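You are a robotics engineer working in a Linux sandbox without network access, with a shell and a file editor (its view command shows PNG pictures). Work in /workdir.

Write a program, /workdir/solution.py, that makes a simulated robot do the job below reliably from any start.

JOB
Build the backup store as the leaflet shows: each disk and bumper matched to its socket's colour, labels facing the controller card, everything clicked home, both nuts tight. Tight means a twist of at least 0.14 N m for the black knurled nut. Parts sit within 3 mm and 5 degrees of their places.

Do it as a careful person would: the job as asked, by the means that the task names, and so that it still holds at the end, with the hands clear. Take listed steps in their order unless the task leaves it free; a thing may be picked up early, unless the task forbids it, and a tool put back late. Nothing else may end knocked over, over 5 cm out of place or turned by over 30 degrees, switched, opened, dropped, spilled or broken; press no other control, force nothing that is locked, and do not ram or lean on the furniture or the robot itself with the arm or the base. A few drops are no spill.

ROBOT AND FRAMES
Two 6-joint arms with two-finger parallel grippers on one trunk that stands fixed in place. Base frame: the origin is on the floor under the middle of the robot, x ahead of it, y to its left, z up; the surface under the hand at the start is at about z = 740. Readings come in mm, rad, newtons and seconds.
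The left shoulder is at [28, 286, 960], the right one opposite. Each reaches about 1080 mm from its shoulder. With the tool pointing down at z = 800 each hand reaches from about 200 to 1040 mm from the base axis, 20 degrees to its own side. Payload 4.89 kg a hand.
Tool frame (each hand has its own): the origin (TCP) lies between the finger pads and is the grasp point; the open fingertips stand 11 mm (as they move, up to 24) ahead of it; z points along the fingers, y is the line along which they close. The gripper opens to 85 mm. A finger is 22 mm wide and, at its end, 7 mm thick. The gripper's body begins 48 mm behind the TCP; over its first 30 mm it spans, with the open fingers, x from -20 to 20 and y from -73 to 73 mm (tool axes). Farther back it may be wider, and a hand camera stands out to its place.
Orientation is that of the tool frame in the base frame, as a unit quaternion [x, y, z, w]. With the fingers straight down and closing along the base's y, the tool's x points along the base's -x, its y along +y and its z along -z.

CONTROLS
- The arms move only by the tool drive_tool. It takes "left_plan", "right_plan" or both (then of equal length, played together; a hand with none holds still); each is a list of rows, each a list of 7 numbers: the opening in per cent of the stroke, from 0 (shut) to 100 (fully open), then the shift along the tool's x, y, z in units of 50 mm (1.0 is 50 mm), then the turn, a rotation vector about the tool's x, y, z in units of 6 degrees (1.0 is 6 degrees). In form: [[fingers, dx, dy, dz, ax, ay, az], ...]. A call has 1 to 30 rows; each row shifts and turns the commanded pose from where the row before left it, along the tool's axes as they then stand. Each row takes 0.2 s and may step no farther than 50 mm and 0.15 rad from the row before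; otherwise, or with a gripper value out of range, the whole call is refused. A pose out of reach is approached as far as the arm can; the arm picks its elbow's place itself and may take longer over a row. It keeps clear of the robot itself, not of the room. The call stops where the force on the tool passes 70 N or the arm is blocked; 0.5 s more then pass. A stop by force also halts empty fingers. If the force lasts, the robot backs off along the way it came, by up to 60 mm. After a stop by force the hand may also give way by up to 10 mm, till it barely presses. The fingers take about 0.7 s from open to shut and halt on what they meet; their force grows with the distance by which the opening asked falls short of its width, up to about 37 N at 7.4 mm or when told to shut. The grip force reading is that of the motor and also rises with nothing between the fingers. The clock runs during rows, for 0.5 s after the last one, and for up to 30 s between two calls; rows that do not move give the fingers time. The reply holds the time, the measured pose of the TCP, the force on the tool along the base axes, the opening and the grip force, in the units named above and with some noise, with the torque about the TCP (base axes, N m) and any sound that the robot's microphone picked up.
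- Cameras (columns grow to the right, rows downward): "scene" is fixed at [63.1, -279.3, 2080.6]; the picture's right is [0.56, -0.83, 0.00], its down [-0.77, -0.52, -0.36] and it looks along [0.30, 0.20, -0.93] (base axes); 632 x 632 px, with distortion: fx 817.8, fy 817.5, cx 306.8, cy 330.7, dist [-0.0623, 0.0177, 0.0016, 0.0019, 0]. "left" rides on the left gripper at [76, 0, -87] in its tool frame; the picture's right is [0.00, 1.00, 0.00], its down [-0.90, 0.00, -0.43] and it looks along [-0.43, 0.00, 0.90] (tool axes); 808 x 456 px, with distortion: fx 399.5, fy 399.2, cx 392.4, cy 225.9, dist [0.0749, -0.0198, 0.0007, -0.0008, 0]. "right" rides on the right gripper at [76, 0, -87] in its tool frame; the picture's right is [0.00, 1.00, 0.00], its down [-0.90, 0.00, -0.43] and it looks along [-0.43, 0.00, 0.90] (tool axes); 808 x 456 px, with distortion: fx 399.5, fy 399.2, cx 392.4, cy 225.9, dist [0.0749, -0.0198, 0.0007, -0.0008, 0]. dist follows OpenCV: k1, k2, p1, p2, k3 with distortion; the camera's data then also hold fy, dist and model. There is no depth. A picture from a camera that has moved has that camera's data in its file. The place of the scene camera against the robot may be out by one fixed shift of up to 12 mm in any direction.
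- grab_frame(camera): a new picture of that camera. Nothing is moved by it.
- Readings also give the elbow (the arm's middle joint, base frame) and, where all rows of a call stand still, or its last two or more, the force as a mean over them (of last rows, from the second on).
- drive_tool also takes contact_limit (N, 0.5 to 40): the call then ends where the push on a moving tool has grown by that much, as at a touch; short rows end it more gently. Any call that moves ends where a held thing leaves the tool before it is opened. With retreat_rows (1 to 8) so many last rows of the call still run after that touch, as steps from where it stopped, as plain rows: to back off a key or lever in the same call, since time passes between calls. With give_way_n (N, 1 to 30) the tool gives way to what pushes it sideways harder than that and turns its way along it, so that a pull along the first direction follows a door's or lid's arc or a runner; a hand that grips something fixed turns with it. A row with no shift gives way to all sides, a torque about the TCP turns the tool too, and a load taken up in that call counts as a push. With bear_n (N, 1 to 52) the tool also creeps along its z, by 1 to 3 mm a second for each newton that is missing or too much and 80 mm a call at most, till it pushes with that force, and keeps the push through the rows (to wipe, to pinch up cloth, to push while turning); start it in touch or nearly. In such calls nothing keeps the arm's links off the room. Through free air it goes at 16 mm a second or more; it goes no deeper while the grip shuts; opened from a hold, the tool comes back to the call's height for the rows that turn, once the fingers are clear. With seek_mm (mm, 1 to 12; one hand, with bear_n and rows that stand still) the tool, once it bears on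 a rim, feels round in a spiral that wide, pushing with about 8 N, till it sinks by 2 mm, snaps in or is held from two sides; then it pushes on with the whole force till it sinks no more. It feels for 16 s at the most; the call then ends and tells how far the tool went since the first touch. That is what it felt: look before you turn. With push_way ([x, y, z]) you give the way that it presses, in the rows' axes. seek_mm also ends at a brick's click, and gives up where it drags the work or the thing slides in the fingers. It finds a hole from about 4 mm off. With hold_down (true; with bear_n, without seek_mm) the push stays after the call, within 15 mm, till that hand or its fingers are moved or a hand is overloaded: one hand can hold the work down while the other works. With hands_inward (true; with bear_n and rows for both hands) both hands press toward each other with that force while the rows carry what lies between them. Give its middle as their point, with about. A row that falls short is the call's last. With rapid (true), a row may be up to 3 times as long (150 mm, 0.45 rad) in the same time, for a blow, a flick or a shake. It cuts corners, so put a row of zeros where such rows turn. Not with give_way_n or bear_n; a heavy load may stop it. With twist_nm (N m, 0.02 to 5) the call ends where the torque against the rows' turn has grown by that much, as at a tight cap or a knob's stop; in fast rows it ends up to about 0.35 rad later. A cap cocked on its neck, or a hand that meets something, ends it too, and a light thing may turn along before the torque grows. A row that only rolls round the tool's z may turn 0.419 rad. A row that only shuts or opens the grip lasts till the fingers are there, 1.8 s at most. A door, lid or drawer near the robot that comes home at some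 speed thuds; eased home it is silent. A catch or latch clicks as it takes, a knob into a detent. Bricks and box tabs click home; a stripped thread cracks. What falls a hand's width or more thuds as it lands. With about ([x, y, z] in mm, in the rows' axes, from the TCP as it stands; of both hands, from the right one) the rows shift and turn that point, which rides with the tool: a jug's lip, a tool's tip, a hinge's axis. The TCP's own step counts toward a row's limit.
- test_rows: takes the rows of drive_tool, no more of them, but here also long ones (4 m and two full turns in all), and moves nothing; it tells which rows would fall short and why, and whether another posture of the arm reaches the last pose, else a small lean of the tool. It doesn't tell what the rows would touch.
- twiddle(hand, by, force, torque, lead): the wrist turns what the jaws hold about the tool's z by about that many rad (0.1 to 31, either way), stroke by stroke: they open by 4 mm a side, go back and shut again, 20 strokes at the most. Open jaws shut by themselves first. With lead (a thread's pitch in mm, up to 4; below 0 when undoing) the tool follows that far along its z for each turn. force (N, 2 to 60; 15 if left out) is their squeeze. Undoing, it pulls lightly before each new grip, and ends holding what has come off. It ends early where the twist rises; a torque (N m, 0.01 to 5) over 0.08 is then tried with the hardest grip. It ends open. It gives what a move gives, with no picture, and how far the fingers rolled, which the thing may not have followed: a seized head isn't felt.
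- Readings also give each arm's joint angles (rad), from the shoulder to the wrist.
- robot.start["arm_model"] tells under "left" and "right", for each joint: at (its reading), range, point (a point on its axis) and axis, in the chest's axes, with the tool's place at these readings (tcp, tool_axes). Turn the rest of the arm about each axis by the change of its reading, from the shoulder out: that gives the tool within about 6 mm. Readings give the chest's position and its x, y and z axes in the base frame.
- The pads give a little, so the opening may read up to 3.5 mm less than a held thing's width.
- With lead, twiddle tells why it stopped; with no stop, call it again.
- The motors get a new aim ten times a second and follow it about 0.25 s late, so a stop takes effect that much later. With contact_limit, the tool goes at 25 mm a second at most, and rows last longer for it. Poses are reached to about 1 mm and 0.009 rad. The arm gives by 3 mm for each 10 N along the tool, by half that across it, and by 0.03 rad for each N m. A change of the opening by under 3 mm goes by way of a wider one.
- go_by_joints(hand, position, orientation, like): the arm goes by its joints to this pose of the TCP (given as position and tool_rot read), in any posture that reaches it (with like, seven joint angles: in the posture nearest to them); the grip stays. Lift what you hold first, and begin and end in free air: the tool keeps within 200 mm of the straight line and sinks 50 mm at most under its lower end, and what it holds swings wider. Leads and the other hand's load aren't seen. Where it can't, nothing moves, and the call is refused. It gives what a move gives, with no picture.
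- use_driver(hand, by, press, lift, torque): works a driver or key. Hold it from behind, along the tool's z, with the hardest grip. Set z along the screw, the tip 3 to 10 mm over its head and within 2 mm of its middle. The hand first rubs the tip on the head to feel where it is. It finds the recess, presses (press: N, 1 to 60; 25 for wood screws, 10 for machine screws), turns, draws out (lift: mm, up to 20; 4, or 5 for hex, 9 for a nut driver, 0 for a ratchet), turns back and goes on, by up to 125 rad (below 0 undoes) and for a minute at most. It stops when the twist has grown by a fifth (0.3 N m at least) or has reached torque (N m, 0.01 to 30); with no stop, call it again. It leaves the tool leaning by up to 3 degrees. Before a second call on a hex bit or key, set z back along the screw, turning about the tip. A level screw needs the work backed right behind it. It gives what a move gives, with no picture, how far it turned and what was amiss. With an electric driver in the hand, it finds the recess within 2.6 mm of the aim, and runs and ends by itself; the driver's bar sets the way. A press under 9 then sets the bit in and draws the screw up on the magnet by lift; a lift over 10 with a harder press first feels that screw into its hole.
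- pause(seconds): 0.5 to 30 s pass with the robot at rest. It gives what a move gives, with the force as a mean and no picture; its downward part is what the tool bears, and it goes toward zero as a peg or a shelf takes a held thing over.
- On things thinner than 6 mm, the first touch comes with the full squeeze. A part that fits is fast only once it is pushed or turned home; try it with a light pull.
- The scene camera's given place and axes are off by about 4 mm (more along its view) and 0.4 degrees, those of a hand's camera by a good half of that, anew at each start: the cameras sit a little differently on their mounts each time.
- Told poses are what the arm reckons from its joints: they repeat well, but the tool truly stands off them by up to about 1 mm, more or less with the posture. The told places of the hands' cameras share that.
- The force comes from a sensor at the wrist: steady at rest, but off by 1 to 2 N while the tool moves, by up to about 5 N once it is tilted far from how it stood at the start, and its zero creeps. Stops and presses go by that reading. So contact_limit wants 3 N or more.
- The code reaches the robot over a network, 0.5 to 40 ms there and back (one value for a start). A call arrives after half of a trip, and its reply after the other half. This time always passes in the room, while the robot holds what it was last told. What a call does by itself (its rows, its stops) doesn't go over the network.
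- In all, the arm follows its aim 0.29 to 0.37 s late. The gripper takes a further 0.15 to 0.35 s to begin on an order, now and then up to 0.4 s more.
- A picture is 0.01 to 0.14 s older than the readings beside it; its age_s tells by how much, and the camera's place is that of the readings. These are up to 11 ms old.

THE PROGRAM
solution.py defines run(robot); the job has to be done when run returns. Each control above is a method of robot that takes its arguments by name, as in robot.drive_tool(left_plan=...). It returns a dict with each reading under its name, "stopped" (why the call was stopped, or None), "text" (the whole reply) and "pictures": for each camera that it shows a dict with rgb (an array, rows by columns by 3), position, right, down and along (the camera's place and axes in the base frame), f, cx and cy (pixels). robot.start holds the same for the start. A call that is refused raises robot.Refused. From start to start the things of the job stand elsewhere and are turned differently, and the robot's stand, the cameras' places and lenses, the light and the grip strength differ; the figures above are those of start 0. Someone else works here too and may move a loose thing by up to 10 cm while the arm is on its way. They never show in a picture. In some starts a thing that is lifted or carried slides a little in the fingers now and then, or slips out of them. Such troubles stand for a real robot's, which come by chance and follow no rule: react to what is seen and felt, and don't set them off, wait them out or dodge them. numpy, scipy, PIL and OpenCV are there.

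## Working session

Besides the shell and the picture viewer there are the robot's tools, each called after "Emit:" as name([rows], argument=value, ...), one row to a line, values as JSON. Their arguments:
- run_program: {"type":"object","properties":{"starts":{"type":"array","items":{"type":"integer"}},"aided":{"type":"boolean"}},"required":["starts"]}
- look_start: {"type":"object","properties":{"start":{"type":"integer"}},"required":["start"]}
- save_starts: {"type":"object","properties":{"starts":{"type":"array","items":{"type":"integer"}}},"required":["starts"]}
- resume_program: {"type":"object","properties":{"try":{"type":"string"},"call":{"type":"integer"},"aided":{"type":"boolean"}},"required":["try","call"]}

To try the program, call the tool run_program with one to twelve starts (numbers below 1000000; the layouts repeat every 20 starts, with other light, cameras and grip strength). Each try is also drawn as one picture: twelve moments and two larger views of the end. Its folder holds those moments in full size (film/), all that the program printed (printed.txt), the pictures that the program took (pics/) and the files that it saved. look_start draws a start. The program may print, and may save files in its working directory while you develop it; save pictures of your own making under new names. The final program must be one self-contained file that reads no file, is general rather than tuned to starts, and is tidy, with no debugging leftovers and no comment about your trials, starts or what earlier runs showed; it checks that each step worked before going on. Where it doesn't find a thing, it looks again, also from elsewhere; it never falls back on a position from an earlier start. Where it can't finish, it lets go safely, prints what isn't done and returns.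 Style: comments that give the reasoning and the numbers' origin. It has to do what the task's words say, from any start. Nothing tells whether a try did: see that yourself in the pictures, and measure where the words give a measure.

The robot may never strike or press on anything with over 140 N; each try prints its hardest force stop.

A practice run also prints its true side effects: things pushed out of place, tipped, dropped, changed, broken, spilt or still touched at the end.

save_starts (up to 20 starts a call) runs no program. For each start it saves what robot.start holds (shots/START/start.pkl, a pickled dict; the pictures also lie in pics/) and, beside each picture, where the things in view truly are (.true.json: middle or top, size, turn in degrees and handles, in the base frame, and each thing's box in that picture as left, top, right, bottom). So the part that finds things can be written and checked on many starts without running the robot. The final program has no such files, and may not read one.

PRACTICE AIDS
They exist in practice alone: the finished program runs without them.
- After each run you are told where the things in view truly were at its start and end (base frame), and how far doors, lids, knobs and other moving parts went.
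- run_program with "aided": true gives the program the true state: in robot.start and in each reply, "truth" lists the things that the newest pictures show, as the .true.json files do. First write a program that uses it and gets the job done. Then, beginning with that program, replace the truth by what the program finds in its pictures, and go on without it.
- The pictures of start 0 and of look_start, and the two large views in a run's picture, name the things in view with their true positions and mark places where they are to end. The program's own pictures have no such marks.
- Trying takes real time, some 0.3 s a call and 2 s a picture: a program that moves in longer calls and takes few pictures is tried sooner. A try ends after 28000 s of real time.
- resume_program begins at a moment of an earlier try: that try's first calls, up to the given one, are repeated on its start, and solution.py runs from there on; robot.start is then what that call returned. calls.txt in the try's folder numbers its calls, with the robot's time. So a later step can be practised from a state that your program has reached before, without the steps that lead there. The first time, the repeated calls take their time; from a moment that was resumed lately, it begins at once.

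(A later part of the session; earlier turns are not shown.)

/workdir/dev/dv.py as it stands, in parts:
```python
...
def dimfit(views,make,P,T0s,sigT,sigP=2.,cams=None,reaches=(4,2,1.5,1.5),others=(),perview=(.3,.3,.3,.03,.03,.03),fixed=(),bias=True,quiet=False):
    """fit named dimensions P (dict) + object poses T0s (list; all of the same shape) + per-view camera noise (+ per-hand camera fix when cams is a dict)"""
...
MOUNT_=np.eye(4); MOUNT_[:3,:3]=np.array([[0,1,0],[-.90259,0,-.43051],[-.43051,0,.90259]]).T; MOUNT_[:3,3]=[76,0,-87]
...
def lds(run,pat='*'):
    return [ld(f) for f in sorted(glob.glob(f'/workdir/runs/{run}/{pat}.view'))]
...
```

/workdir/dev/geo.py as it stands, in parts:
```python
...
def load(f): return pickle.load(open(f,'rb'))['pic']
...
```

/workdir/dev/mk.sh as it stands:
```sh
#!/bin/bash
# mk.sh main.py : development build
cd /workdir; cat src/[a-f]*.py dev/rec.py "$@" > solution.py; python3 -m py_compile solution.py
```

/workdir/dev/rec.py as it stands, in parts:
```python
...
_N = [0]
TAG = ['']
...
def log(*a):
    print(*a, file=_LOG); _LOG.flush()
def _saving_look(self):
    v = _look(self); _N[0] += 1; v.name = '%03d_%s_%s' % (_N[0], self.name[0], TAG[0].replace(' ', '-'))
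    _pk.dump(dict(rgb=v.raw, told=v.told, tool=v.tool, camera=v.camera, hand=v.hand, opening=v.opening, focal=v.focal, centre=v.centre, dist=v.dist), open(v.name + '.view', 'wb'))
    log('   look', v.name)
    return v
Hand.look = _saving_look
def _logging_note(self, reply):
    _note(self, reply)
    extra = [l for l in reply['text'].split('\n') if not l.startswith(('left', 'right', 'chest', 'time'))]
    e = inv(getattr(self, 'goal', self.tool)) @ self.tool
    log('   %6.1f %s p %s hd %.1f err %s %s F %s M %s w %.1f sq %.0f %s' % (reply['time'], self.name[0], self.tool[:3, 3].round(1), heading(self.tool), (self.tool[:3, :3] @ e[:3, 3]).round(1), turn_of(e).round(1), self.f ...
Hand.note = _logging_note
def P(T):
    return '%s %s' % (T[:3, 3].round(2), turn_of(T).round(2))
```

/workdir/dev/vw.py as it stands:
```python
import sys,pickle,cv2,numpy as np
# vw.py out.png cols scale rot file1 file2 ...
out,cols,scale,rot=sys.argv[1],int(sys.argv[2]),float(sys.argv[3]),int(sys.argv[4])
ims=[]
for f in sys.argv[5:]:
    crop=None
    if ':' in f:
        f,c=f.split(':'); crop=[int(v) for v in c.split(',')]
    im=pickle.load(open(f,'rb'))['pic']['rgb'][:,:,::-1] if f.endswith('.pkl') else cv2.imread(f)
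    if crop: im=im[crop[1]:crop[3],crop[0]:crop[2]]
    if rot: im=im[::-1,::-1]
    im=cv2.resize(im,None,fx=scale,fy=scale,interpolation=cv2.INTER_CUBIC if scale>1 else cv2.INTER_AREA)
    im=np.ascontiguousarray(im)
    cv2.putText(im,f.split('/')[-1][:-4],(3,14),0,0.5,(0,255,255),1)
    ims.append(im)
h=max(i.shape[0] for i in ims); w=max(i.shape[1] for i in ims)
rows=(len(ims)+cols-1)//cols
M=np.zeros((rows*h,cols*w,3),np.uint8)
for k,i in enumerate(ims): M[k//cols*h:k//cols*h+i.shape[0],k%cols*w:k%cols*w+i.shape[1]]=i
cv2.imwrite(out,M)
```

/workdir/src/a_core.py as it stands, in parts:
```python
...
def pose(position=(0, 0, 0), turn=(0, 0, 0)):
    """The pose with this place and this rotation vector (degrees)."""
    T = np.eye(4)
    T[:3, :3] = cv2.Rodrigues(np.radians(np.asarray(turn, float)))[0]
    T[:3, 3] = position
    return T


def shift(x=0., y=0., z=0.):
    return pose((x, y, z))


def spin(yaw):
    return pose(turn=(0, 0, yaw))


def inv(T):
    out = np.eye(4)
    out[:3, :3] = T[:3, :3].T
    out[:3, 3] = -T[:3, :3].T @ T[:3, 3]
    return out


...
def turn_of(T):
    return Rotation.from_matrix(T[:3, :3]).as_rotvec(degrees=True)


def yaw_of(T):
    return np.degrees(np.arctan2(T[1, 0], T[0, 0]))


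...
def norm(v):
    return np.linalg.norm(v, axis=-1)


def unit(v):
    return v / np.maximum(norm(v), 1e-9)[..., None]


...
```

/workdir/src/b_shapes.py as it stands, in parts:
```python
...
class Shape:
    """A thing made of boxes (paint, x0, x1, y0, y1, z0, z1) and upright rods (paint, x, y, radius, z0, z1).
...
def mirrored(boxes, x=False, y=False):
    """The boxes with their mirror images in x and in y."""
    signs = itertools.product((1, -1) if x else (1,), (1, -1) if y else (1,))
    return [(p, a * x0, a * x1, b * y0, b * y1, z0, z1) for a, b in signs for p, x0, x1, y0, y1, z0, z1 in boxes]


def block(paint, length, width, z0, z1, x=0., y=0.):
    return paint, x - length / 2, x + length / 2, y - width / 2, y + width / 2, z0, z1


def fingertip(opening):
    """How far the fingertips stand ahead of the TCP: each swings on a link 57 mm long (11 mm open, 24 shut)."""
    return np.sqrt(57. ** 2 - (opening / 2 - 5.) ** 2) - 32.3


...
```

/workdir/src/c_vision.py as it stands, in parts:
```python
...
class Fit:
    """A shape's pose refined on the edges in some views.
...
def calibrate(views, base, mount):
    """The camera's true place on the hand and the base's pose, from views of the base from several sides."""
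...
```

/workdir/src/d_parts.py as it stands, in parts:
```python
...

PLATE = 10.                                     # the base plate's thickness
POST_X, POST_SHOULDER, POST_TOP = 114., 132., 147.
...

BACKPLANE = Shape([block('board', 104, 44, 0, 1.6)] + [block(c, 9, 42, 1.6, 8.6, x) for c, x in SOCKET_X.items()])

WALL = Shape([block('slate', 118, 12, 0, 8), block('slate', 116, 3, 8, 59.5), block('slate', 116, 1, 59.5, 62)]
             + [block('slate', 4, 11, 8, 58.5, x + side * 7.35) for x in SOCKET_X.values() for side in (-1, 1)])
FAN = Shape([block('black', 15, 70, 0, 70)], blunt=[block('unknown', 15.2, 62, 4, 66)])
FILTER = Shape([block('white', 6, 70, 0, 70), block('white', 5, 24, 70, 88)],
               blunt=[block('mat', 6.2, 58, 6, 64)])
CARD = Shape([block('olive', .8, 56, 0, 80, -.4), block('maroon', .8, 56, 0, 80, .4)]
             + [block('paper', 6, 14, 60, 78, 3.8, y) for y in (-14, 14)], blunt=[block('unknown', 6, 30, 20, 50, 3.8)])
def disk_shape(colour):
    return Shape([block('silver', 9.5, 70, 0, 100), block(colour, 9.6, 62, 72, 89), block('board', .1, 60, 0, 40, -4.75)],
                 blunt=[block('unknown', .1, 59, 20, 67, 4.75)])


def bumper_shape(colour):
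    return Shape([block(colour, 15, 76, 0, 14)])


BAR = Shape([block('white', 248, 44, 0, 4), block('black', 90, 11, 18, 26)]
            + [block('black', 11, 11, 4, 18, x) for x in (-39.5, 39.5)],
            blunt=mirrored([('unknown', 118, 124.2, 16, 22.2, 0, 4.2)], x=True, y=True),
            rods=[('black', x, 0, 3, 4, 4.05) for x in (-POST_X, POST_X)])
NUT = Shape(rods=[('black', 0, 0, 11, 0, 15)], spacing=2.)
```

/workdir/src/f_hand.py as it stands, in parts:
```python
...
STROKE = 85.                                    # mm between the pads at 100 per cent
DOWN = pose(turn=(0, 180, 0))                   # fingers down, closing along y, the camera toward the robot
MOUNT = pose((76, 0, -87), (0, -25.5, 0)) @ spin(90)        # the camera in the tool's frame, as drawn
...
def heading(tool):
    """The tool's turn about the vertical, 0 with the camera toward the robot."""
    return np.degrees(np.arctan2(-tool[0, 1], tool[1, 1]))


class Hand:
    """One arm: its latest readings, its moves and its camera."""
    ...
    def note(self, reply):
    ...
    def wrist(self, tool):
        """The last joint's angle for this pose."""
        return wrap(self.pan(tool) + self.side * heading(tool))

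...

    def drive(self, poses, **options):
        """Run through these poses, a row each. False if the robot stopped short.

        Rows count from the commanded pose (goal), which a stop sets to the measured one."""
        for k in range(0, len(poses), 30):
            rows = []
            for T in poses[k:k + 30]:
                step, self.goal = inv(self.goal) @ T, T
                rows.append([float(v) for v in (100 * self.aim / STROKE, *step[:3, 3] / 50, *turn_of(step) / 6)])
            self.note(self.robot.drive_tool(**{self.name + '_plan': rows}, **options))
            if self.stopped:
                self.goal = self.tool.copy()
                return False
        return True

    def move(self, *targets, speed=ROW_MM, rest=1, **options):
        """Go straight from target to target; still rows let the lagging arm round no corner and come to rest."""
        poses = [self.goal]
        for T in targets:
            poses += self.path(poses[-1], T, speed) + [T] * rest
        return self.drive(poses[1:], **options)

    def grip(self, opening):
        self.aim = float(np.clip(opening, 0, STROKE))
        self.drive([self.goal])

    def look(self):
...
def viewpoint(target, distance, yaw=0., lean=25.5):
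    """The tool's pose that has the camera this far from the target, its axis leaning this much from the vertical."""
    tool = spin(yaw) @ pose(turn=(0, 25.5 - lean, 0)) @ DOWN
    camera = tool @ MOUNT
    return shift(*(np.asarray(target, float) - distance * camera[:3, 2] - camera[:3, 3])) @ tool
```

View /workdir/v/a.png

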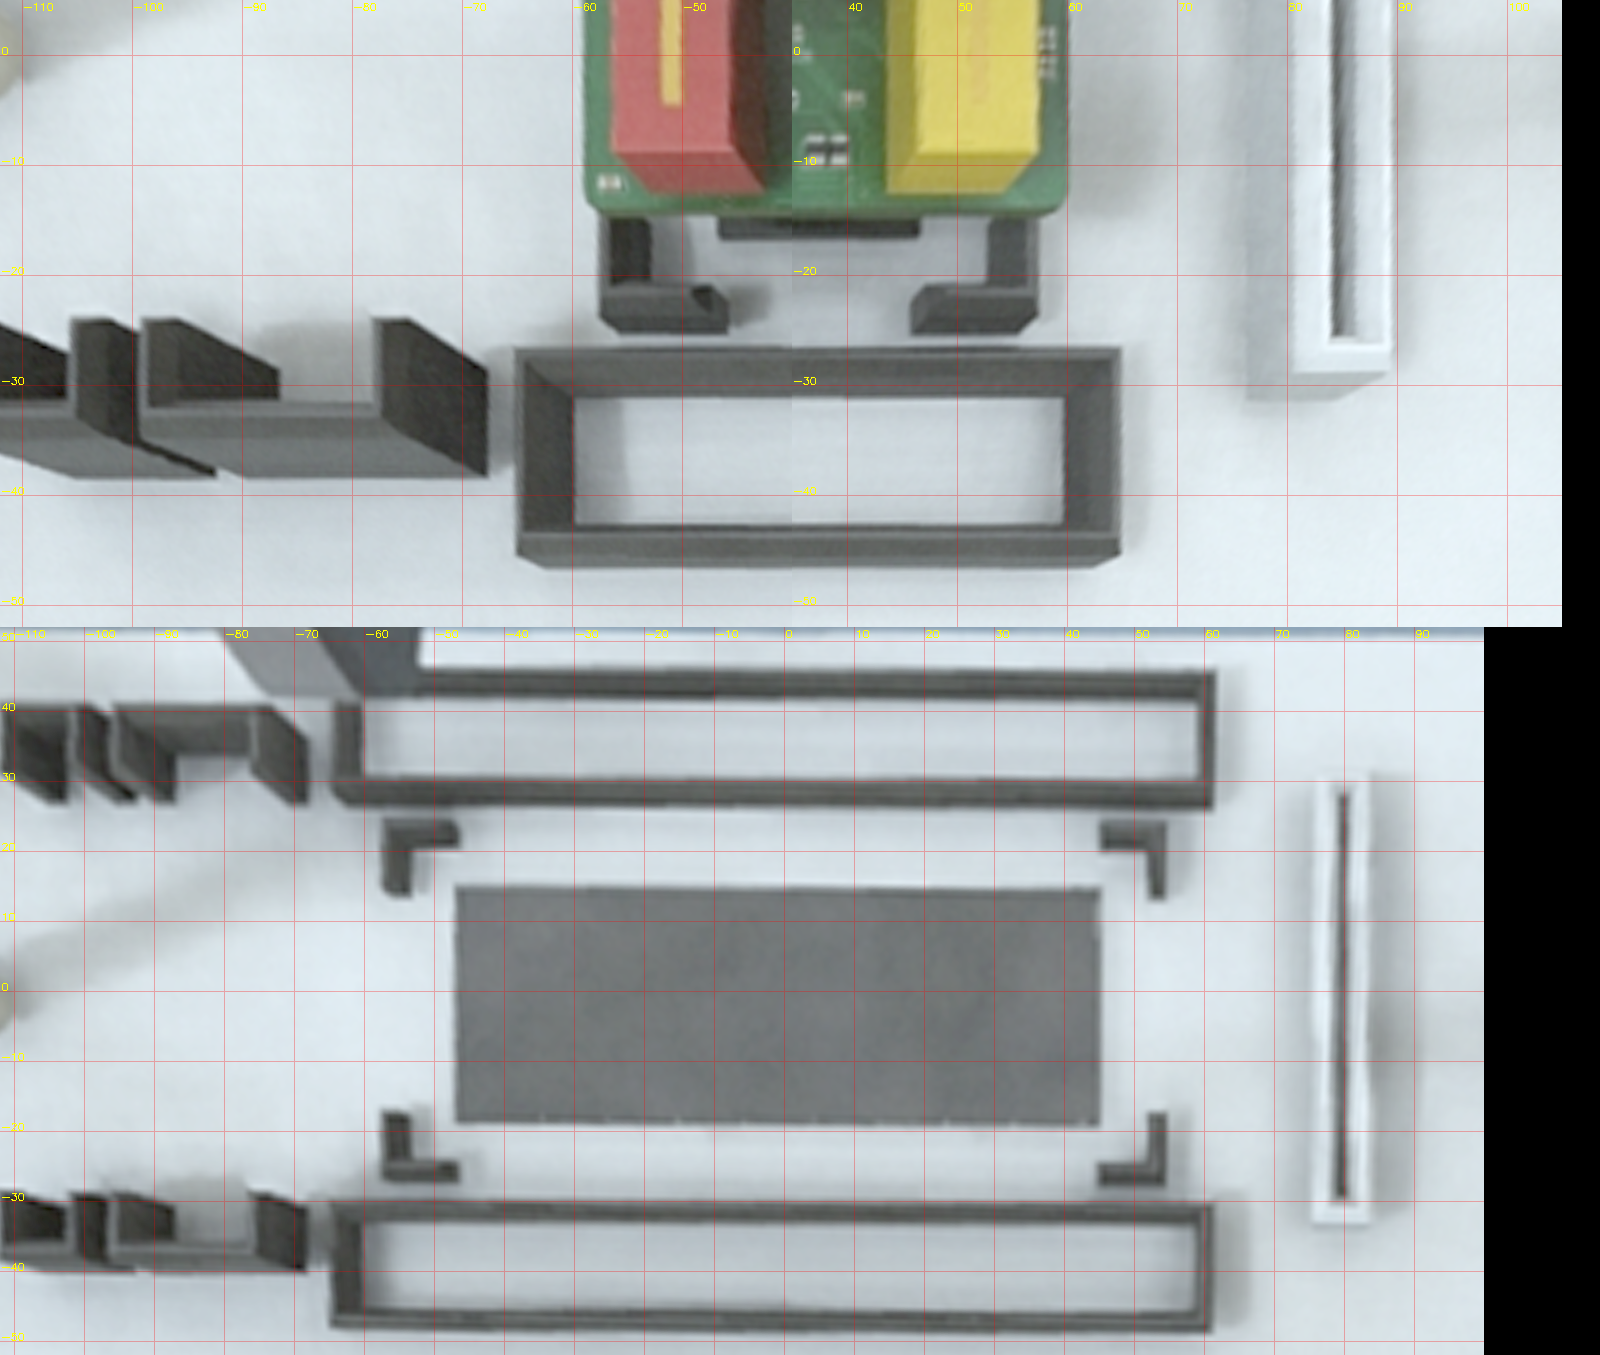

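```bash
cd /workdir; export OMP_NUM_THREADS=1; cat > dev/cal3.py <<'E'
exec(open('/workdir/dev/dv.py').read())
P=dict(L=124,W=54,H=12,mx=46,my=17,mh=.5,fy=37.5,fo=9.3,fi=6.4,fxo=62.4,fxi=59.4,fh=5.5,fh1=3.5,cx=55.4,cy=25.4,cxi=52.4,cyi=22.4,cxe=45.6,cye=15.6,ch=5,ch1=3,px=114,pr=4.7,ph=132,sr=2.4,
  a0=-104.7,a1=-101.8,a2=-94.9,a3=-92,b0=-89.2,b1=-86.3,b2=-70.3,b3=-67.4,ay0=28.6,ay1=35.4,ay2=38.4,ah=13,ah1=11,sx=78.3,sw=4,sy=31.3,sh=10,si=1,siy=28.3)
def make(p):
    globals().update({k:v for k,v in p.items()}); ft=1
    fr=[('black',-fxo,fxo,fy-fo,fy-fi,H,H+fh1),('black',-fxo,fxo,fy+fi,fy+fo,H,H+fh1),('black',-fxo,fxo,fy-fo,fy-fo+ft,H+fh1,H+fh),('black',-fxo,fxo,fy+fo-ft,fy+fo,H+fh1,H+fh)]
    en=[('black',fxi,fxo,fy-fo,fy+fo,H,H+fh1),('black',fxo-ft,fxo,fy-fo,fy+fo,H+fh1,H+fh),('black',cxi,cx,cye,cy,H,H+ch1),('black',cxe,cx,cyi,cy,H,H+ch1),('black',cx-ft,cx,cye,cy,H+ch1,H+ch),('black',cxe,cx,cy-ft,cy,H+ch1,H+ch)]
    br=[]
    for q0,q1,q2,q3 in ((a0,a1,a2,a3),(b0,b1,b2,b3)):
        br+=[('black',q0,q1,ay0,ay2,H,H+ah1),('black',q2,q3,ay0,ay2,H,H+ah1),('black',q0,q3,ay1,ay2,H,H+ah1),('black',q0,q0+ft,ay0,ay2,H+ah1,H+ah),('black',q3-ft,q3,ay0,ay2,H+ah1,H+ah),('black',q0,q3,ay2-ft,ay2,H+ah1,H+ah)]
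    return Shape([block('white',2*L,2*W,0,H),block('mat',2*mx,2*my,H,H+max(mh,.01))]+mirrored(fr+br,y=True)+mirrored(en,True,True),
  rods=[('steel',x,0,r,a,b) for x in (-px,px) for r,a,b in ((pr,H,ph),(sr,ph,147))],
  blunt=[('unknown',74,83,-32,32,10,22)]+mirrored([('unknown',118,L+.2,48,W+.2,0,H+.2),('unknown',0,L+.2,0,W+.2,0,1)],True,True))
res=[]
for s in map(int,sys.argv[1:]):
    tr=pickle.load(open(f'runs/005_start{s}/truth.pk','rb')); b=[t for t in tr if t['name']=='drive store base'][0]
    B=shift(*b['centre'][:2],740)@spin(b['yaw']); vs=lds(f'005_start{s}')
    for v in vs: v.told=v.tool@MOUNT_
    cams={'left':0,'right':0}
    S,Ts,pv_=dimfit(vs,make,P,[B],[3,3,.01,.01,.01,1],cams=cams,reaches=(7,3,1.5,1.5),fixed=('sx','sw','sy','sh','si','siy'),perview=(.3,.3,.3,.03,.03,.03),bias=1,quiet=True)
    res.append([globals()[k] for k in P])
    sys.stdout.flush()
pickle.dump((list(P),res),open(f'/tmp/dims{sys.argv[1]}.pk','wb'))
E
(python3 dev/cal3.py 1 2 3 4 5 6 > /tmp/o1 & python3 dev/cal3.py 8 9 11 13 14 18 > /tmp/o2; wait); cat /tmp/o1 /tmp/o2 | awk '{gsub(/[\[\]]/,""); for(i=2;i<=7;i++){s[i]+=$i;q[i]+=$i*$i}} END{for(i=2;i<=7;i++) printf "%.2f(%.2f) ",s[i]/NR,sqrt(q[i]/NR-(s[i]/NR)^2)}'; python3 - <<'E'
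import pickle,numpy as np
n,a=pickle.load(open('/tmp/dims1.pk','rb')); a=np.array(a+pickle.load(open('/tmp/dims8.pk','rb'))[1])
print('  '.join('%s=%.2f(%.2f)'%(k,np.median(c),c.std()) for k,c in zip(n,a.T)))
E
```

```text
-0.09(1.41) -0.13(1.16) -1.47(2.05) -0.10(0.13) 0.01(0.12) -0.01(0.15) L=123.62(0.28)  W=53.74(0.23)  H=12.50(0.86)  mx=46.14(0.28)  my=17.08(0.29)  mh=1.17(0.37)  fy=37.38(0.02)  fo=9.10(0.32)  fi=6.28(0.30)  fxo=62.10(0.30)  fxi=59.33(0.26)  fh=5.03(0.54)  fh1=5.02(0.44)  cx=55.33(0.23)  cy=25.48(0.30)  cxi=52.46(0.23)  cyi=22.42(0.23)  cxe=45.57(0.20)  cye=15.51(0.20)  ch=4.16(0.56)  ch1=4.18(1.20)  px=114.04(0.09)  pr=4.90(0.20)  ph=132.33(0.95)  sr=2.40(0.34)  a0=-104.28(0.26)  a1=-101.40(0.22)  a2=-94.59(0.28)  a3=-91.60(0.25)  b0=-88.90(0.23)  b1=-85.95(0.22)  b2=-70.04(0.25)  b3=-67.12(0.24)  ay0=28.46(0.25)  ay1=35.37(0.22)  ay2=38.35(0.30)  ah=12.48(0.69)  ah1=12.16(0.41)  sx=78.30(0.00)  sw=4.00(0.00)  sy=31.30(0.00)  sh=10.00(0.00)  si=1.00(0.00)  siy=28.30(0.00)
```

```bash
cd /workdir; R=runs/003_start0; python3 dev/vw.py v/a.png 3 0.98 1 $(for k in 00 01 02 03 10 11 12 13 20; do echo $R/leaf$k.pkl:130,0,680,400; done)
```

```text
(no output)
```

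View /workdir/v/a.png

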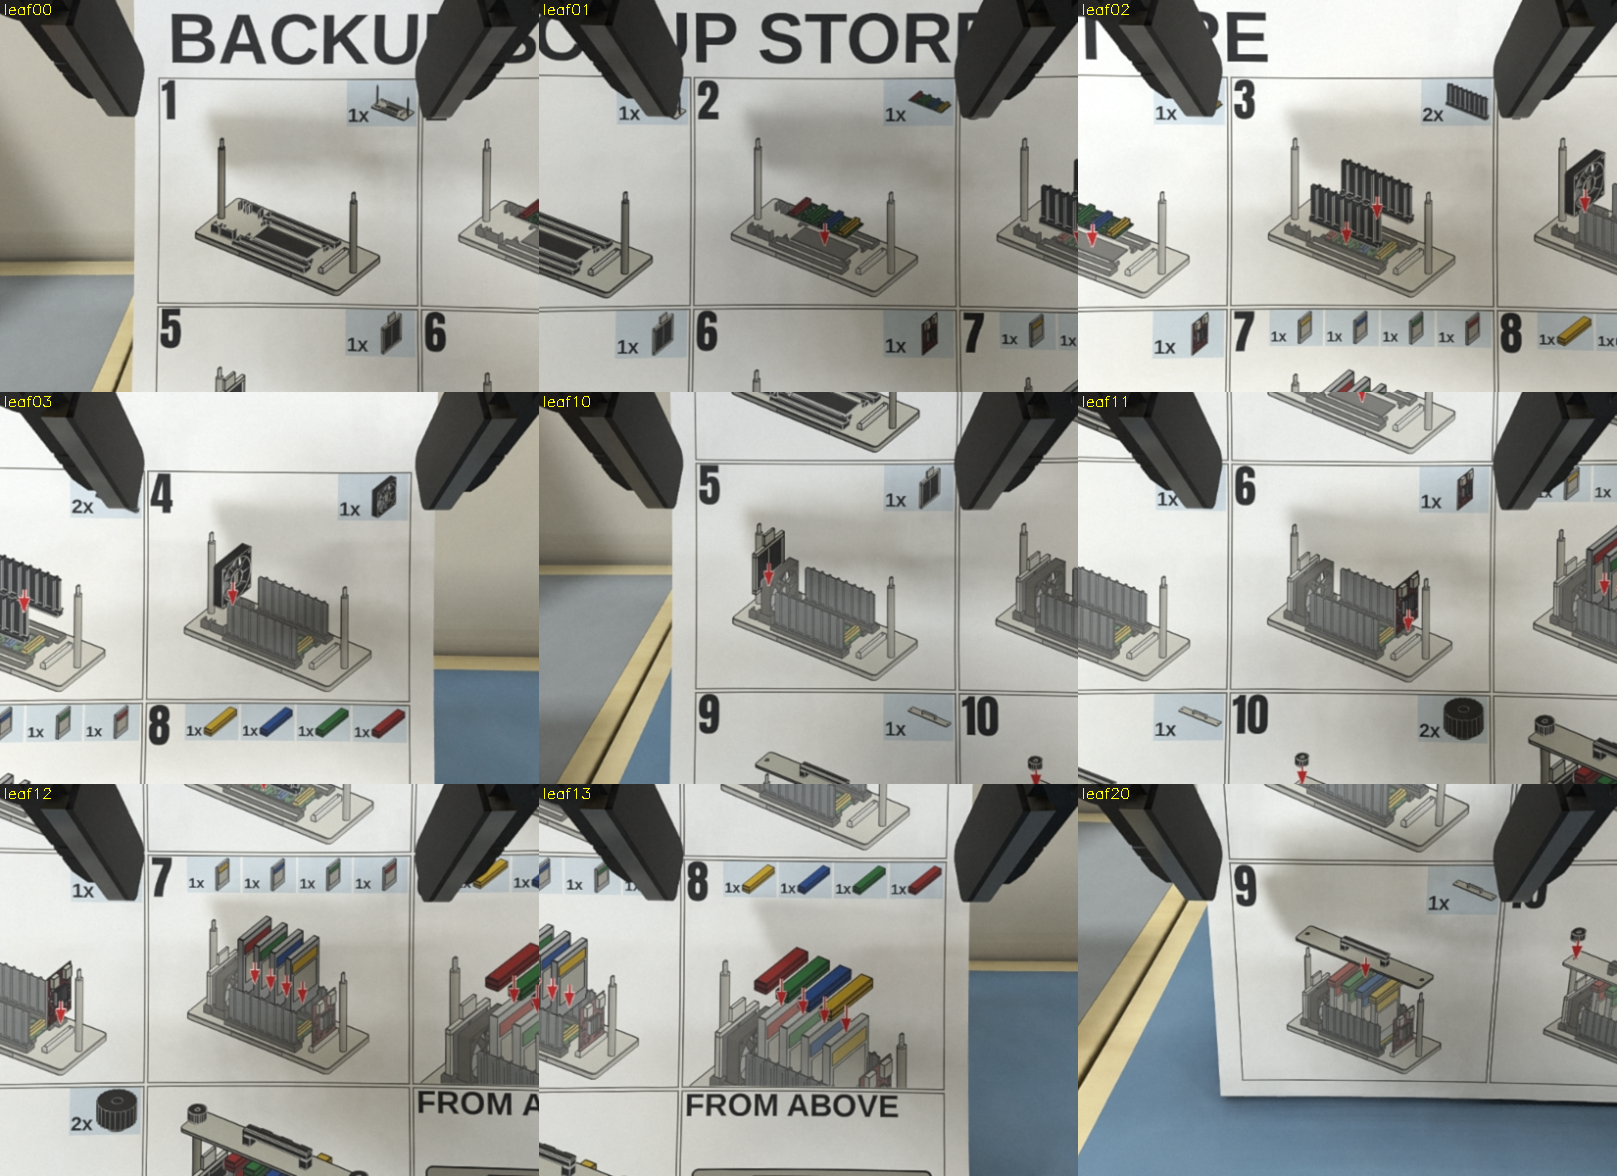

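```bash
cd /workdir; python3 - <<'E'
s=open('src/d_parts.py').read()
a=s.index('PLATE = 10.'); b=s.index('BACKPLANE =')
s=s[:a]+'''PLATE = 12.                                     # the base plate's thickness
POST_X, POST_SHOULDER, POST_TOP = 114., 132., 147.
WALL_Y, FAN_X, FILTER_X, CARD_X = 37.4, -78., -98., 78.
SOCKET_X = dict(red=-42., green=-14., blue=14., yellow=42.)


def fence(x0, x1, y0, y1, height, outer):
    """A piece of a black guide on the base, 3 mm thick; its top slopes in, leaving 1 mm along the outer side."""
    rim = dict(x0=(x0, x0 + 1, y0, y1), x1=(x1 - 1, x1, y0, y1), y0=(x0, x1, y0, y0 + 1), y1=(x0, x1, y1 - 1, y1))
    return [('black', x0, x1, y0, y1, PLATE, PLATE + height - 1.5),
            ('black', *rim[outer], PLATE + height - 1.5, PLATE + height)]


def bracket(x, width):
    """The U-shaped guide at one side of the fan or the filter."""
    x0, x1 = x - width / 2 - 3.4, x + width / 2 + 3.4
    return (fence(x0, x0 + 3, 28.5, 38.4, 12.6, 'x0') + fence(x1 - 3, x1, 28.5, 38.4, 12.6, 'x1')
            + fence(x0, x1, 35.4, 38.4, 12.6, 'y1'))


BASE = Shape(
    [block('white', 247.4, 107.4, 0, PLATE), block('mat', 92, 34, PLATE, 13.3)]
    + mirrored(fence(-62.3, 62.3, 28.1, 31.1, 5.3, 'y0') + fence(-62.3, 62.3, 43.7, 46.7, 5.3, 'y1')
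               + bracket(FAN_X, 15) + bracket(FILTER_X, 6), y=True)
    + mirrored(fence(59.3, 62.3, 28.1, 46.7, 5.3, 'x1') + fence(52.4, 55.4, 15.5, 25.4, 4.6, 'x1')
               + fence(45.5, 55.4, 22.4, 25.4, 4.6, 'y1'), x=True, y=True),
    rods=[('steel', x, 0, *size) for x in (-POST_X, POST_X)
          for size in ((4.9, PLATE, POST_SHOULDER), (2.4, POST_SHOULDER, POST_TOP))],
    blunt=[block('unknown', 9, 64, PLATE, 21, CARD_X), block('unknown', 248.4, 108.4, 0, 1)]
    + mirrored([('unknown', 118, 124.2, 48, 54.2, 0, PLATE + .2)], x=True, y=True))

'''+s[b:]
open('src/d_parts.py','w').write(s)
s=open('src/f_hand.py').read()
a=s.index("    def drive("); b=s.index("    def move(")
s=s[:a]+'''    def drive(self, poses, **options):
        """Run through these poses, a row each. False if the robot stopped short.

        Rows count from the commanded pose, kept here as goal: the measured one strays from it by the joints' play."""
        for k in range(0, len(poses), 30):
            rows, start = [], self.goal
            for T in poses[k:k + 30]:
                step, self.goal = inv(self.goal) @ T, T
                rows.append([float(v) for v in (100 * self.aim / STROKE, *step[:3, 3] / 50, *turn_of(step) / 6)])
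            self.note(self.robot.drive_tool(**{self.name + '_plan': rows}, **options))
            if self.stopped and 'as far along as the tool got' in self.stopped:
                way = unit(self.goal[:3, 3] - start[:3, 3])
                self.goal = shift(*(way * (way @ (self.position - self.goal[:3, 3])))) @ self.goal
            elif self.stopped:
                self.goal = self.tool.copy()
            if self.stopped:
                return False
        return True

'''+s[b:]
open('src/f_hand.py','w').write(s)
s=open('dev/rec.py').read()
a=s.index("    log('   %6.1f"); b=s.index("Hand.note = _logging_note")
s=s[:a]+'''    f = lambda v, n=1: ','.join('%.*f' % (n, q) for q in v)
    log(' %.0f %s %s h%.0f e%s/%s F%s M%s w%.1f q%.0f %s' % (reply['time'], self.name[0], f(self.tool[:3, 3]), heading(self.tool), f(self.tool[:3, :3] @ e[:3, 3]), f(turn_of(e)), f(self.force, 0), f(reply[self.name + '_moment'], 2), self.opening, self.squeeze, ' | '.join(extra).replace("the force on the tool changed by as much as was asked; the commanded pose now lies on the row's line, as far along as the tool got", 'TOUCH')))
'''+s[b:]
s=s.replace("    return '%s %s' % (T[:3, 3].round(2), turn_of(T).round(2))","    return '(%s / %s)' % (','.join('%.2f' % q for q in T[:3, 3]), ','.join('%.2f' % q for q in turn_of(T)))")
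s=s.replace("    log('   look', v.name)\n","")
open('dev/rec.py','w').write(s)
E
cat > dev/e6.py <<'E'

HIGH = 1030.
SEEN = {}
class Spy:
    def __init__(self, robot): self.r = robot; self.start = robot.start; self.take(robot.start)
    def take(self, reply):
        for t in reply.get('truth', []):
            SEEN.setdefault((t['name'], round(t['centre'][0] / 20), round(t['centre'][1] / 20)) if 'wall' in t['name'] or 'nut' in t['name'] else t['name'], t)
        self.last = reply.get('truth', []); return reply
    def grab_frame(self, **k): return self.take(self.r.grab_frame(**k))
    def __getattr__(self, n): return getattr(self.r, n)

def up(T, z):
    return shift(z=z - T[2, 3]) @ T

def tpose(t):
    return shift(*t['centre'][:2], t['foot_top_z'][0]) @ spin(t['yaw'])

def park(h):
    h.move(up(h.goal, max(h.goal[2, 3], 1100)), shift(400, h.side * 480, 1130) @ DOWN)

def calib(h, B):
    TAG[0] = 'cal'; vs = []
    c = B[:3, 3] + (0, 0, 5)
    for off, d, yaw, lean in (((0, h.side * 170, 0), 380, 0, 20), ((0, 0, 0), 300, h.side * 70, 25), ((0, -h.side * 60, 0), 300, 0, 15), ((0, 0, 0), 300, -h.side * 70, 25)):
        h.move(viewpoint(c + off, d, yaw, lean)); vs.append(h.look())
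    h.base, h.mount, share = calibrate(vs, B, MOUNT)
    log('base', P(h.base), 'mount', P(inv(MOUNT) @ h.mount), share)

def settle(h, T):
    for k in range(2):
        e = inv(T) @ h.tool
        if norm(e[:2, 3]) < .3 and norm(turn_of(e)) < .2: break
        h.move(T @ inv(h.tool) @ h.goal)

def fetch(h, name, shape, T, grip, width, margin, others=()):
    log('==', name); TAG[0] = name + '_pre'
    h.aim = min(85, width + 2 * margin)
    g = T @ grip
    side = max((g @ spin(90), g @ spin(-90)), key=lambda t: -abs(h.wrist(t)))
    h.move(up(h.goal, max(h.goal[2, 3], HIGH)), up(side, HIGH), shift(z=100) @ side, rest=2)
    v0 = h.look()
    h.move(shift(z=100) @ g, shift(z=70) @ g, rest=2)
    v = h.look()
    f = Fit([v0, v], shape, T, [1, 1, .3, .3, .3, 1], others)
    log('fit', P(f.pose), f.count, '%.2f' % f.share, 'vs', P(inv(T) @ f.pose))
    T = shift(*f.pose[:2, 3], T[2, 3]) @ spin(yaw_of(f.pose)); g = T @ grip
    h.move(shift(z=25) @ g); h.move(g, contact_limit=8); settle(h, g)
    h.grip(0)
    TAG[0] = name + '_shut'; h.look()
    held = inv(h.tool) @ T
    held[1, 3] = 0
    h.move(shift(z=20) @ g, speed=10); h.move(up(g, HIGH))
    TAG[0] = name + '_up'; h.look()
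    HELD[_N[0]] = HELD[_N[0] - 1] = held
    return held

HELD = {}
def seat(h, name, shape, held, S, hover, built, width, margin, most=22, let_go=True):
    goal = h.base @ S
    tool = shift(z=hover) @ goal @ inv(held)
    h.move(up(tool, HIGH), tool, rest=2); settle(h, tool)
    TAG[0] = name + '_hover'; v = h.look(); HELD[_N[0]] = held
    world = [(s, h.base @ t) for s, t in built]
    f = Fit([v], shape, v.tool @ held, [1, 1, 1, 1, 1, 1], [(BASE, h.base)] + world)
    fb = Fit([v], BASE, h.base, [.7, .7, .4, .1, .1, .2], [(shape, f.pose)] + world, reaches=(3, 1.5))
    log('held', P(inv(held) @ inv(v.tool) @ f.pose), f.count, '%.2f' % f.share, 'base', P(inv(h.base) @ fb.pose), fb.count, '%.2f' % fb.share)
    foot = lambda: (h.tool @ held)[2, 3] - 740
    h.move(shift(z=-hover - 8) @ h.goal, contact_limit=5)
    log('   foot %.1f of %.1f' % (foot(), S[2, 3]))
    TAG[0] = name + '_touch'; h.look(); HELD[_N[0]] = held
    if 'snap' not in h.reply['text'] and foot() > S[2, 3] + 4:
        h.drive([h.goal] * 3, bear_n=12, seek_mm=4); h.goal = h.tool.copy(); log('   seek foot %.1f' % foot())
    for k in range(6):
        if abs(h.force[2]) > most or 'snap' in h.reply['text'] or not let_go: break
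        h.drive([shift(z=-2) @ h.goal] * 2)
        log('   foot %.1f' % foot())
    h.drive([shift(z=h.tool[2, 3] - h.goal[2, 3] - 1) @ h.goal] * 2)
    if not let_go: return
    h.grip(width + 2 * margin)
    h.move(shift(z=60) @ h.goal, rest=2)
    TAG[0] = name + '_done'; v = h.look()
    f = Fit([v], shape, goal, [1, 1, 2, 1, 1, 1], [(BASE, h.base)] + world)
    log('seated', P(inv(h.base) @ f.pose), f.count, '%.2f' % f.share, [(t['centre'], t['foot_top_z'], t['tilt']) for t in h.robot.last if name.split()[0] in t['name'] and name.split()[-1] in t['name']])
    built.append((shape, S))
    _pk.dump(HELD, open('held.pk', 'wb'))

def run(robot):
    robot = Spy(robot); robot.grab_frame(camera='scene')
    L, R = Hand(robot, 'left'), Hand(robot, 'right')
    named = lambda n: [tpose(t) for t in SEEN.values() if n in t['name']]
    B = named('store base')[0]; built = []; walls = named('wall')
    park(L); calib(R, B); park(R); calib(L, B)
    _pk.dump((L.base, L.mount, R.base, R.mount), open('cal.pk', 'wb'))
    nuts = named('nut'); log(nuts)
    G = lambda z, yaw=0, x=0: shift(x, 0, z) @ spin(yaw) @ DOWN
    held = fetch(L, 'backplane', BACKPLANE, named('backplane')[0], G(2.6 + fingertip(37), 90), 37, 5)
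    seat(L, 'backplane', BACKPLANE, held, shift(0, 0, 13.4), 10, built, 37, 4)
    for T, y in zip(walls, (WALL_Y, -WALL_Y)):
        held = fetch(L, 'wall', WALL, T, G(62 - 24 + fingertip(11), 0), 11, 8)
        seat(L, 'wall', WALL, held, shift(0, y, 12), 10, built, 11, 6)
    park(L)
    held = fetch(R, 'fan', FAN, named('fan')[0], G(70 - 17 + fingertip(70), 180), 70, 7)
    seat(R, 'fan', FAN, held, shift(FAN_X, 0, 12), 17, built, 70, 6)
    held = fetch(R, 'filter', FILTER, named('filter')[0], G(74 + fingertip(24), 180, 5), 24, 7)
    seat(R, 'filter', FILTER, held, shift(FILTER_X, 0, 12), 17, built, 24, 6)
    held = fetch(R, 'card', CARD, named('card')[0] @ shift(-3), G(80 - 18 + fingertip(56), 0), 56, 7)
    seat(R, 'card', CARD, held, shift(CARD_X, 0, 12), 13, built, 56, 6)
    park(R)
    for c in ('yellow', 'blue', 'green', 'red'):
        D = disk_shape(c)
        held = fetch(L, c + ' disk', D, named(c + ' banded')[0], G(100 - 18 + fingertip(70), 0), 70, 7)
        seat(L, c + ' disk', D, held, shift(SOCKET_X[c], 0, 22), 57, built, 70, 6)
    park(L)
    for c in ('yellow', 'blue', 'green', 'red'):
        D = bumper_shape(c); T = named(c + ' bumper')[0]; g = G(3 + fingertip(76), 0)
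        T = min((T, T @ spin(180)), key=lambda t: abs(R.wrist(t @ g)))
        held = fetch(R, c + ' bumper', D, T, g, 76, 7)
        seat(R, c + ' bumper', D, held, shift(SOCKET_X[c], 0, 116), 14, built, 76, 6)
    park(R)
    held = fetch(L, 'bar', BAR, named('top bar')[0], G(8 + fingertip(11), 0), 11, 8)
    seat(L, 'bar', BAR, held, shift(0, 0, 132), 22, built, 11, 8)
    park(L)
    for T, x in zip(nuts, (-POST_X, POST_X)):
        T = shift(*T[:2, 3], 740) @ spin(-90)
        held = fetch(R, 'nut', NUT, T, G(3 + fingertip(22), 90), 22, 8)
        seat(R, 'nut', NUT, held, shift(x, 0, 143), 10, built, 22, 8, let_go=False)
        for k in range(3):
            R.note(robot.twiddle(hand='right', by=31, force=15, torque=.2, lead=.8)); R.goal = R.tool.copy()
            if 'twist' in R.reply['text']: break
        R.aim = 40; R.move(shift(z=60) @ R.goal); TAG[0] = 'nut_done'; R.look()
    park(R)
    _pk.dump(HELD, open('held.pk', 'wb'))
E
dev/mk.sh dev/e6.py
```

```text
(no output)
```

Emit:
run_program(starts=[0], aided=true)

```text
start 0: the program ran to its end; ended at 624 s after 390 calls; force stops 0; side effects: none; picture: runs/007_start0/film.png
truly, at the start (base frame, mm): drive store base middle [484.0, -30.0, 814.0], turned -89.0 degrees; case fan middle [513.0, -241.0, 781.0], turned -90.0 degrees; white dust filter middle [513.0, -295.0, 790.0], turned -90.0 degrees; top bar middle [613.0, 171.0, 753.0], turned 86.0 degrees; drive backplane middle [354.0, -13.0, 754.0], turned -87.0 degrees; grooved wall middle [346.0, 228.0, 771.0], turned -103.0 degrees; grooved wall middle [414.0, 197.0, 771.0], turned -71.0 degrees; red controller card middle [513.0, -353.0, 786.0], turned -90.0 degrees; red banded hard disk middle [513.0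, 232.0, 796.0], turned -88.0 degrees; green banded hard disk middle [516.0, 148.0, 796.0], turned -88.0 degrees; blue banded hard disk middle [512.0, 273.0, 796.0], turned -88.0 degrees; yellow banded hard disk middle [514.0, 190.0, 796.0], turned -88.0 degrees; red bumper middle [383.0, -264.0, 747.0], turned -98.0 degrees; green bumper middle [646.0, -344.0, 747.0], turned -89.0 degrees; blue bumper middle [607.0, -272.0, 747.0], turned -161.0 degrees; yellow bumper middle [364.0, -388.0, 747.0], turned -127.0 degrees
truly, at the end (base frame, mm): drive store base middle [484.0, -30.0, 814.0], turned -89.0 degrees; case fan middle [483.0, 48.0, 787.0], turned -89.0 degrees; white dust filter middle [483.0, 68.0, 796.0], turned -89.0 degrees; top bar middle [485.0, -31.0, 884.0], turned -89.0 degrees; drive backplane middle [484.0, -30.0, 758.0], turned -89.0 degrees; grooved wall middle [522.0, -29.0, 783.0], turned -89.0 degrees; grooved wall middle [447.0, -31.0, 783.0], turned -89.0 degrees; red controller card middle [486.0, -117.0, 783.0], turned -94.0 degrees; red banded hard disk middle [484.0, 12.0, 813.0], turned -89.0 degrees; green banded hard disk middle [484.0, -16.0, 813.0], turned -89.0 degrees; blue banded hard disk middle [485.0, -44.0, 813.0], turned -89.0 degrees; yellow banded hard disk middle [485.0, -72.0, 813.0], turned -89.0 degrees; red bumper middle [484.0, 12.0, 864.0], turned 91.0 degrees; green bumper middle [484.0, -16.0, 864.0], turned -89.0 degrees; blue bumper middle [485.0, -44.0, 864.0], turned 91.0 degrees; yellow bumper middle [485.0, -72.0, 864.0], turned 91.0 degrees
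```

```bash
cd /workdir; grep -E "^==|^fit|^held|^seat|heard|stopped|^base|foot|twid|Turn|rolled" runs/007_start0/log.txt | sed -E 's/ e[-0-9.,]+\/[-0-9.,]+//; s/stopped in row [0-9]+ \([a-z]+ hand\)://' | awk '/^   foot [0-9.]+$/{printf "%s ",$2; next} {print}' | cut -c1-330
```

```text
base (484.40,-29.83,739.76 / 0.02,-0.03,-88.91) mount (-0.31,0.01,1.02 / -0.16,-0.08,0.12) 0.9197748064743139
base (484.81,-30.49,739.97 / 0.10,-0.05,-88.93) mount (-0.65,2.82,-1.14 / -0.06,-0.01,-0.21) 0.9271587071876507
== backplane
fit (353.69,-13.29,750.23 / -0.13,-0.12,-87.23) 513 0.90 vs (0.27,-0.32,0.23 / -0.01,-0.16,-0.23)
held (-0.10,-0.14,0.20 / 0.16,-0.41,-0.25) 137 0.86 base (-0.05,-0.10,-0.10 / 0.02,0.14,0.13) 338 0.59
 70 l 484.6,-30.3,779.7 h1 F-0,1,1 M-0.20,-0.03,0.06 w36.7 q36 heard: snap |  TOUCH
   foot 14.2 of 13.4
seated (-0.02,-0.32,14.28 / -0.40,-0.22,-0.41) 274 0.91 [([484.0, -30.0, 758.0], [754.0, 763.0], 0)]
== wall
fit (346.42,227.83,741.19 / 0.03,-0.12,-103.36) 301 0.57 vs (0.07,0.45,1.19 / 0.10,-0.05,-0.36)
held (-3.72,0.32,4.37 / 0.20,1.47,-0.25) 106 0.63 base (-0.10,-0.26,0.15 / -0.02,-0.09,0.01) 284 0.67
 105 l 522.2,-29.8,819.0 h-89 F-0,-0,-0 M0.00,0.02,0.05 w11.6 q36  TOUCH
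   foot 16.5 of 12.0
 107 l 522.2,-29.6,814.2 h-89 F-2,1,7 M0.06,0.06,-0.01 w11.9 q37 the left tool went since the first touch: [0.0, 0.4, -0.8] | heard: snap |  it sank and bears again, or is held from two sides; the commanded pose is now the measured one
   seek foot 11.7
seated (-7.25,37.85,21.06 / 0.42,2.96,-0.42) 160 0.54 [([522.0, -29.0, 783.0], [752.0, 814.0], 0), ([414.0, 197.0, 771.0], [740.0, 802.0], 0)]
== wall
fit (413.99,196.87,741.09 / -0.05,-0.01,-70.98) 303 0.56 vs (0.12,-0.05,1.09 / -0.03,-0.04,0.02)
held (-5.92,-0.02,4.98 / -0.12,3.01,-0.05) 90 0.50 base (-0.03,-0.16,0.56 / -0.04,-0.09,0.00) 245 0.86
 140 l 447.1,-31.5,814.8 h-89 F0,1,0 M-0.14,0.14,0.00 w11.6 q37 heard: snap |  TOUCH
   foot 11.9 of 12.0
seated (-6.55,-37.63,20.69 / -0.42,2.69,-0.32) 163 0.59 [([522.0, -29.0, 783.0], [752.0, 814.0], 0), ([447.0, -31.0, 783.0], [752.0, 814.0], 0)]
== fan
fit (513.24,-240.80,745.72 / 0.20,-0.21,-89.99) 190 0.75 vs (-0.20,0.24,-0.28 / 0.26,-0.00,0.01)
held (-0.33,-0.24,-0.07 / -0.03,-0.13,0.04) 111 0.94 base (-0.17,0.32,-0.20 / -0.03,0.01,0.13) 142 0.68
 178 r 482.6,48.3,821.1 h91 F1,0,1 M0.04,0.11,-0.01 w70.0 q37  TOUCH
   foot 11.9 of 12.0
11.8 11.8 11.7 11.7 11.7 seated (-78.54,-0.06,11.70 / 0.00,0.09,-0.11) 92 0.81 [([483.0, 48.0, 787.0], [752.0, 822.0], 0)]
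== filter
fit (513.17,-294.61,746.09 / 0.16,0.10,-89.91) 233 0.80 vs (-0.39,0.17,0.09 / 0.04,0.16,0.09)
held (0.63,-0.02,0.04 / -0.08,-0.50,-0.37) 31 0.61 base (-0.07,0.43,-0.04 / -0.02,0.01,0.13) 126 0.64
 217 r 482.9,63.1,850.3 h91 F0,0,2 M0.04,0.03,-0.01 w24.1 q37  TOUCH
   foot 11.8 of 12.0
11.8 11.7 11.7 11.6 11.5 11.1 seated (-96.70,0.05,11.36 / -0.04,-1.06,-0.03) 81 0.86 [([483.0, 68.0, 796.0], [752.0, 840.0], 0)]
== card
fit (513.11,-350.30,747.08 / 0.45,-0.01,-90.25) 121 0.75 vs (0.30,0.11,1.08 / 0.30,0.28,-0.25)
held (0.23,-0.32,1.41 / -0.22,-1.06,0.62) 76 0.79 base (-0.29,0.05,0.22 / 0.02,0.03,0.03) 112 0.74
 258 r 485.3,-107.4,842.7 h-89 F0,0,1 M0.01,0.06,0.00 w56.1 q37  TOUCH
   foot 20.9 of 12.0
 264 r 485.7,-105.1,833.6 h-90 F0,0,7 M-0.09,0.02,-0.01 w56.1 q37 the right tool went since the first touch: [0.3, 2.1, -8.8] |  it sank and bears again, or is held from two sides; the commanded pose is now the measured one
   seek foot 11.8
11.8 11.7 11.6 11.7 11.6 seated (77.75,0.50,12.03 / -0.36,0.31,0.08) 11 0.12 [([486.0, -117.0, 783.0], [748.0, 817.0], 37)]
== yellow disk
fit (514.37,189.02,745.66 / -0.31,-0.15,-88.13) 394 0.78 vs (1.00,0.33,-0.34 / -0.11,-0.29,-0.13)
held (-0.15,-0.23,1.73 / 0.01,-0.75,0.93) 228 0.65 base (-0.25,-0.02,0.54 / 0.02,0.01,0.03) 250 0.85
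 308 l 485.2,-72.9,861.1 h-89 F-1,2,1 M-0.17,-0.05,0.00 w70.0 q36 heard: snap |  TOUCH
   foot 22.8 of 22.0
seated (42.42,-0.04,23.83 / 0.04,-0.63,-0.07) 277 0.81 [([485.0, -72.0, 813.0], [763.0, 863.0], 0)]
== blue disk
fit (511.88,272.86,746.20 / -0.30,-0.22,-88.31) 452 0.90 vs (0.13,-0.12,0.20 / -0.06,-0.33,-0.31)
held (-0.26,0.34,0.03 / 0.02,-0.30,0.09) 213 0.64 base (-0.03,-0.06,0.54 / -0.01,0.01,-0.09) 275 0.74
 344 l 484.7,-45.5,861.2 h-89 F-0,-1,-1 M-0.05,0.17,0.00 w70.0 q36 heard: snap |  TOUCH
   foot 22.9 of 22.0
seated (14.26,0.15,23.64 / -0.01,-0.60,-0.35) 311 0.90 [([485.0, -44.0, 813.0], [763.0, 863.0], 0)]
== green disk
fit (515.54,147.02,745.92 / -0.24,-0.20,-88.09) 431 0.86 vs (0.97,-0.49,-0.08 / -0.03,-0.28,-0.09)
held (-0.16,-0.06,0.71 / -0.02,-0.26,-0.85) 239 0.72 base (-0.11,-0.13,0.62 / 0.01,0.04,-0.01) 289 0.70
 380 l 484.4,-16.9,861.4 h-89 F0,0,-0 M-0.22,-0.04,0.03 w70.0 q36 heard: snap |  TOUCH
   foot 23.2 of 22.0
seated (-14.28,0.00,22.56 / -0.07,-0.07,0.06) 240 0.70 [([484.0, -16.0, 813.0], [763.0, 863.0], 0)]
== red disk
fit (512.23,230.96,746.35 / -0.15,-0.32,-88.41) 428 0.87 vs (1.01,-0.81,0.35 / 0.10,-0.31,-0.41)
held (-0.45,0.26,0.97 / 0.01,0.19,-0.07) 252 0.71 base (-0.27,-0.18,0.64 / -0.01,0.07,-0.03) 180 0.73
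 415 l 483.8,11.3,862.1 h-89 F1,0,-2 M-0.13,0.17,0.01 w70.0 q37 heard: snap |  TOUCH
   foot 22.9 of 22.0
seated (-41.66,0.15,23.84 / -0.02,-0.69,0.42) 250 0.72 [([484.0, 12.0, 813.0], [763.0, 863.0], 0)]
== yellow bumper
fit (363.75,-387.62,739.18 / 0.05,-0.57,52.95) 166 0.81 vs (0.16,0.43,-0.82 / -0.20,-0.51,-0.05)
held (-0.12,-0.61,-0.39 / 0.43,-1.53,0.52) 60 0.65 base (-0.09,0.44,0.06 / 0.04,0.00,-0.23) 16 0.59
 456 r 485.0,-71.2,874.2 h-89 F0,0,0 M-0.21,0.10,0.01 w76.2 q36 heard: snap |  TOUCH
   foot 117.1 of 116.0
seated (42.84,0.19,116.52 / 0.25,-4.26,-0.10) 114 1.00 [([485.0, -72.0, 864.0], [857.0, 871.0], 0)]
== blue bumper
fit (607.45,-271.44,738.56 / -0.06,-0.21,19.21) 139 0.83 vs (0.60,0.38,-1.44 / -0.10,-0.19,0.21)
held (-1.84,-0.01,1.39 / 0.24,0.18,0.31) 83 0.94 base (-0.12,0.15,0.16 / -0.01,0.02,-0.01) 137 0.80
 491 r 484.3,-44.6,873.9 h-89 F2,1,-2 M-0.12,0.16,0.01 w76.2 q36 heard: snap |  TOUCH
   foot 117.1 of 116.0
seated (14.42,-0.14,117.10 / 0.27,-3.00,-0.01) 90 0.79 [([485.0, -44.0, 864.0], [857.0, 871.0], 0)]
== green bumper
fit (645.78,-343.33,739.32 / -0.16,-0.24,-88.86) 182 0.89 vs (-0.67,-0.21,-0.68 / 0.05,-0.26,0.14)
held (-0.34,-0.09,0.20 / -0.76,-1.10,-0.31) 85 0.96 base (-0.06,-0.23,0.49 / 0.00,0.03,-0.05) 168 0.60
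 525 r 484.2,-15.7,874.8 h-88 F0,1,1 M-0.13,-0.03,0.03 w76.2 q36 heard: snap |  TOUCH
   foot 117.1 of 116.0
seated (-13.29,0.10,116.98 / -0.09,-3.11,0.10) 101 0.89 [([484.0, -16.0, 864.0], [857.0, 871.0], 0)]
== red bumper
fit (382.64,-264.08,739.42 / 0.15,-0.09,81.55) 150 0.74 vs (-0.13,0.35,-0.58 / 0.05,-0.15,-0.45)
held (-0.65,0.03,0.05 / 0.27,-1.02,0.16) 80 0.89 base (-0.15,0.04,0.39 / -0.04,0.12,0.02) 106 0.72
 564 r 483.5,12.2,874.2 h-89 F2,-1,-1 M-0.02,-0.01,0.02 w76.2 q37 heard: snap |  TOUCH
   foot 117.1 of 116.0
seated (-41.39,0.23,116.33 / -0.01,-2.83,0.19) 99 0.87 [([484.0, 12.0, 864.0], [857.0, 871.0], 0)]
== bar
fit (612.83,171.24,740.07 / -0.32,-0.34,85.96) 311 0.75 vs (0.22,0.18,0.07 / -0.42,-0.02,-0.04)
held (0.05,-0.03,0.42 / 0.78,-0.13,0.03) 33 0.57 base (-0.03,-0.19,0.46 / -0.00,0.03,0.01) 14 1.00
 607 l 484.6,-30.9,904.0 h-89 F0,0,0 M0.16,0.04,0.01 w11.9 q37  TOUCH
   foot 131.5 of 132.0
131.5 131.5 131.5 131.5 131.5 131.5 seated (-1.13,0.16,132.12 / 0.84,0.03,-0.19) 81 0.66 [([485.0, -31.0, 884.0], [871.0, 897.0], 0)]
```

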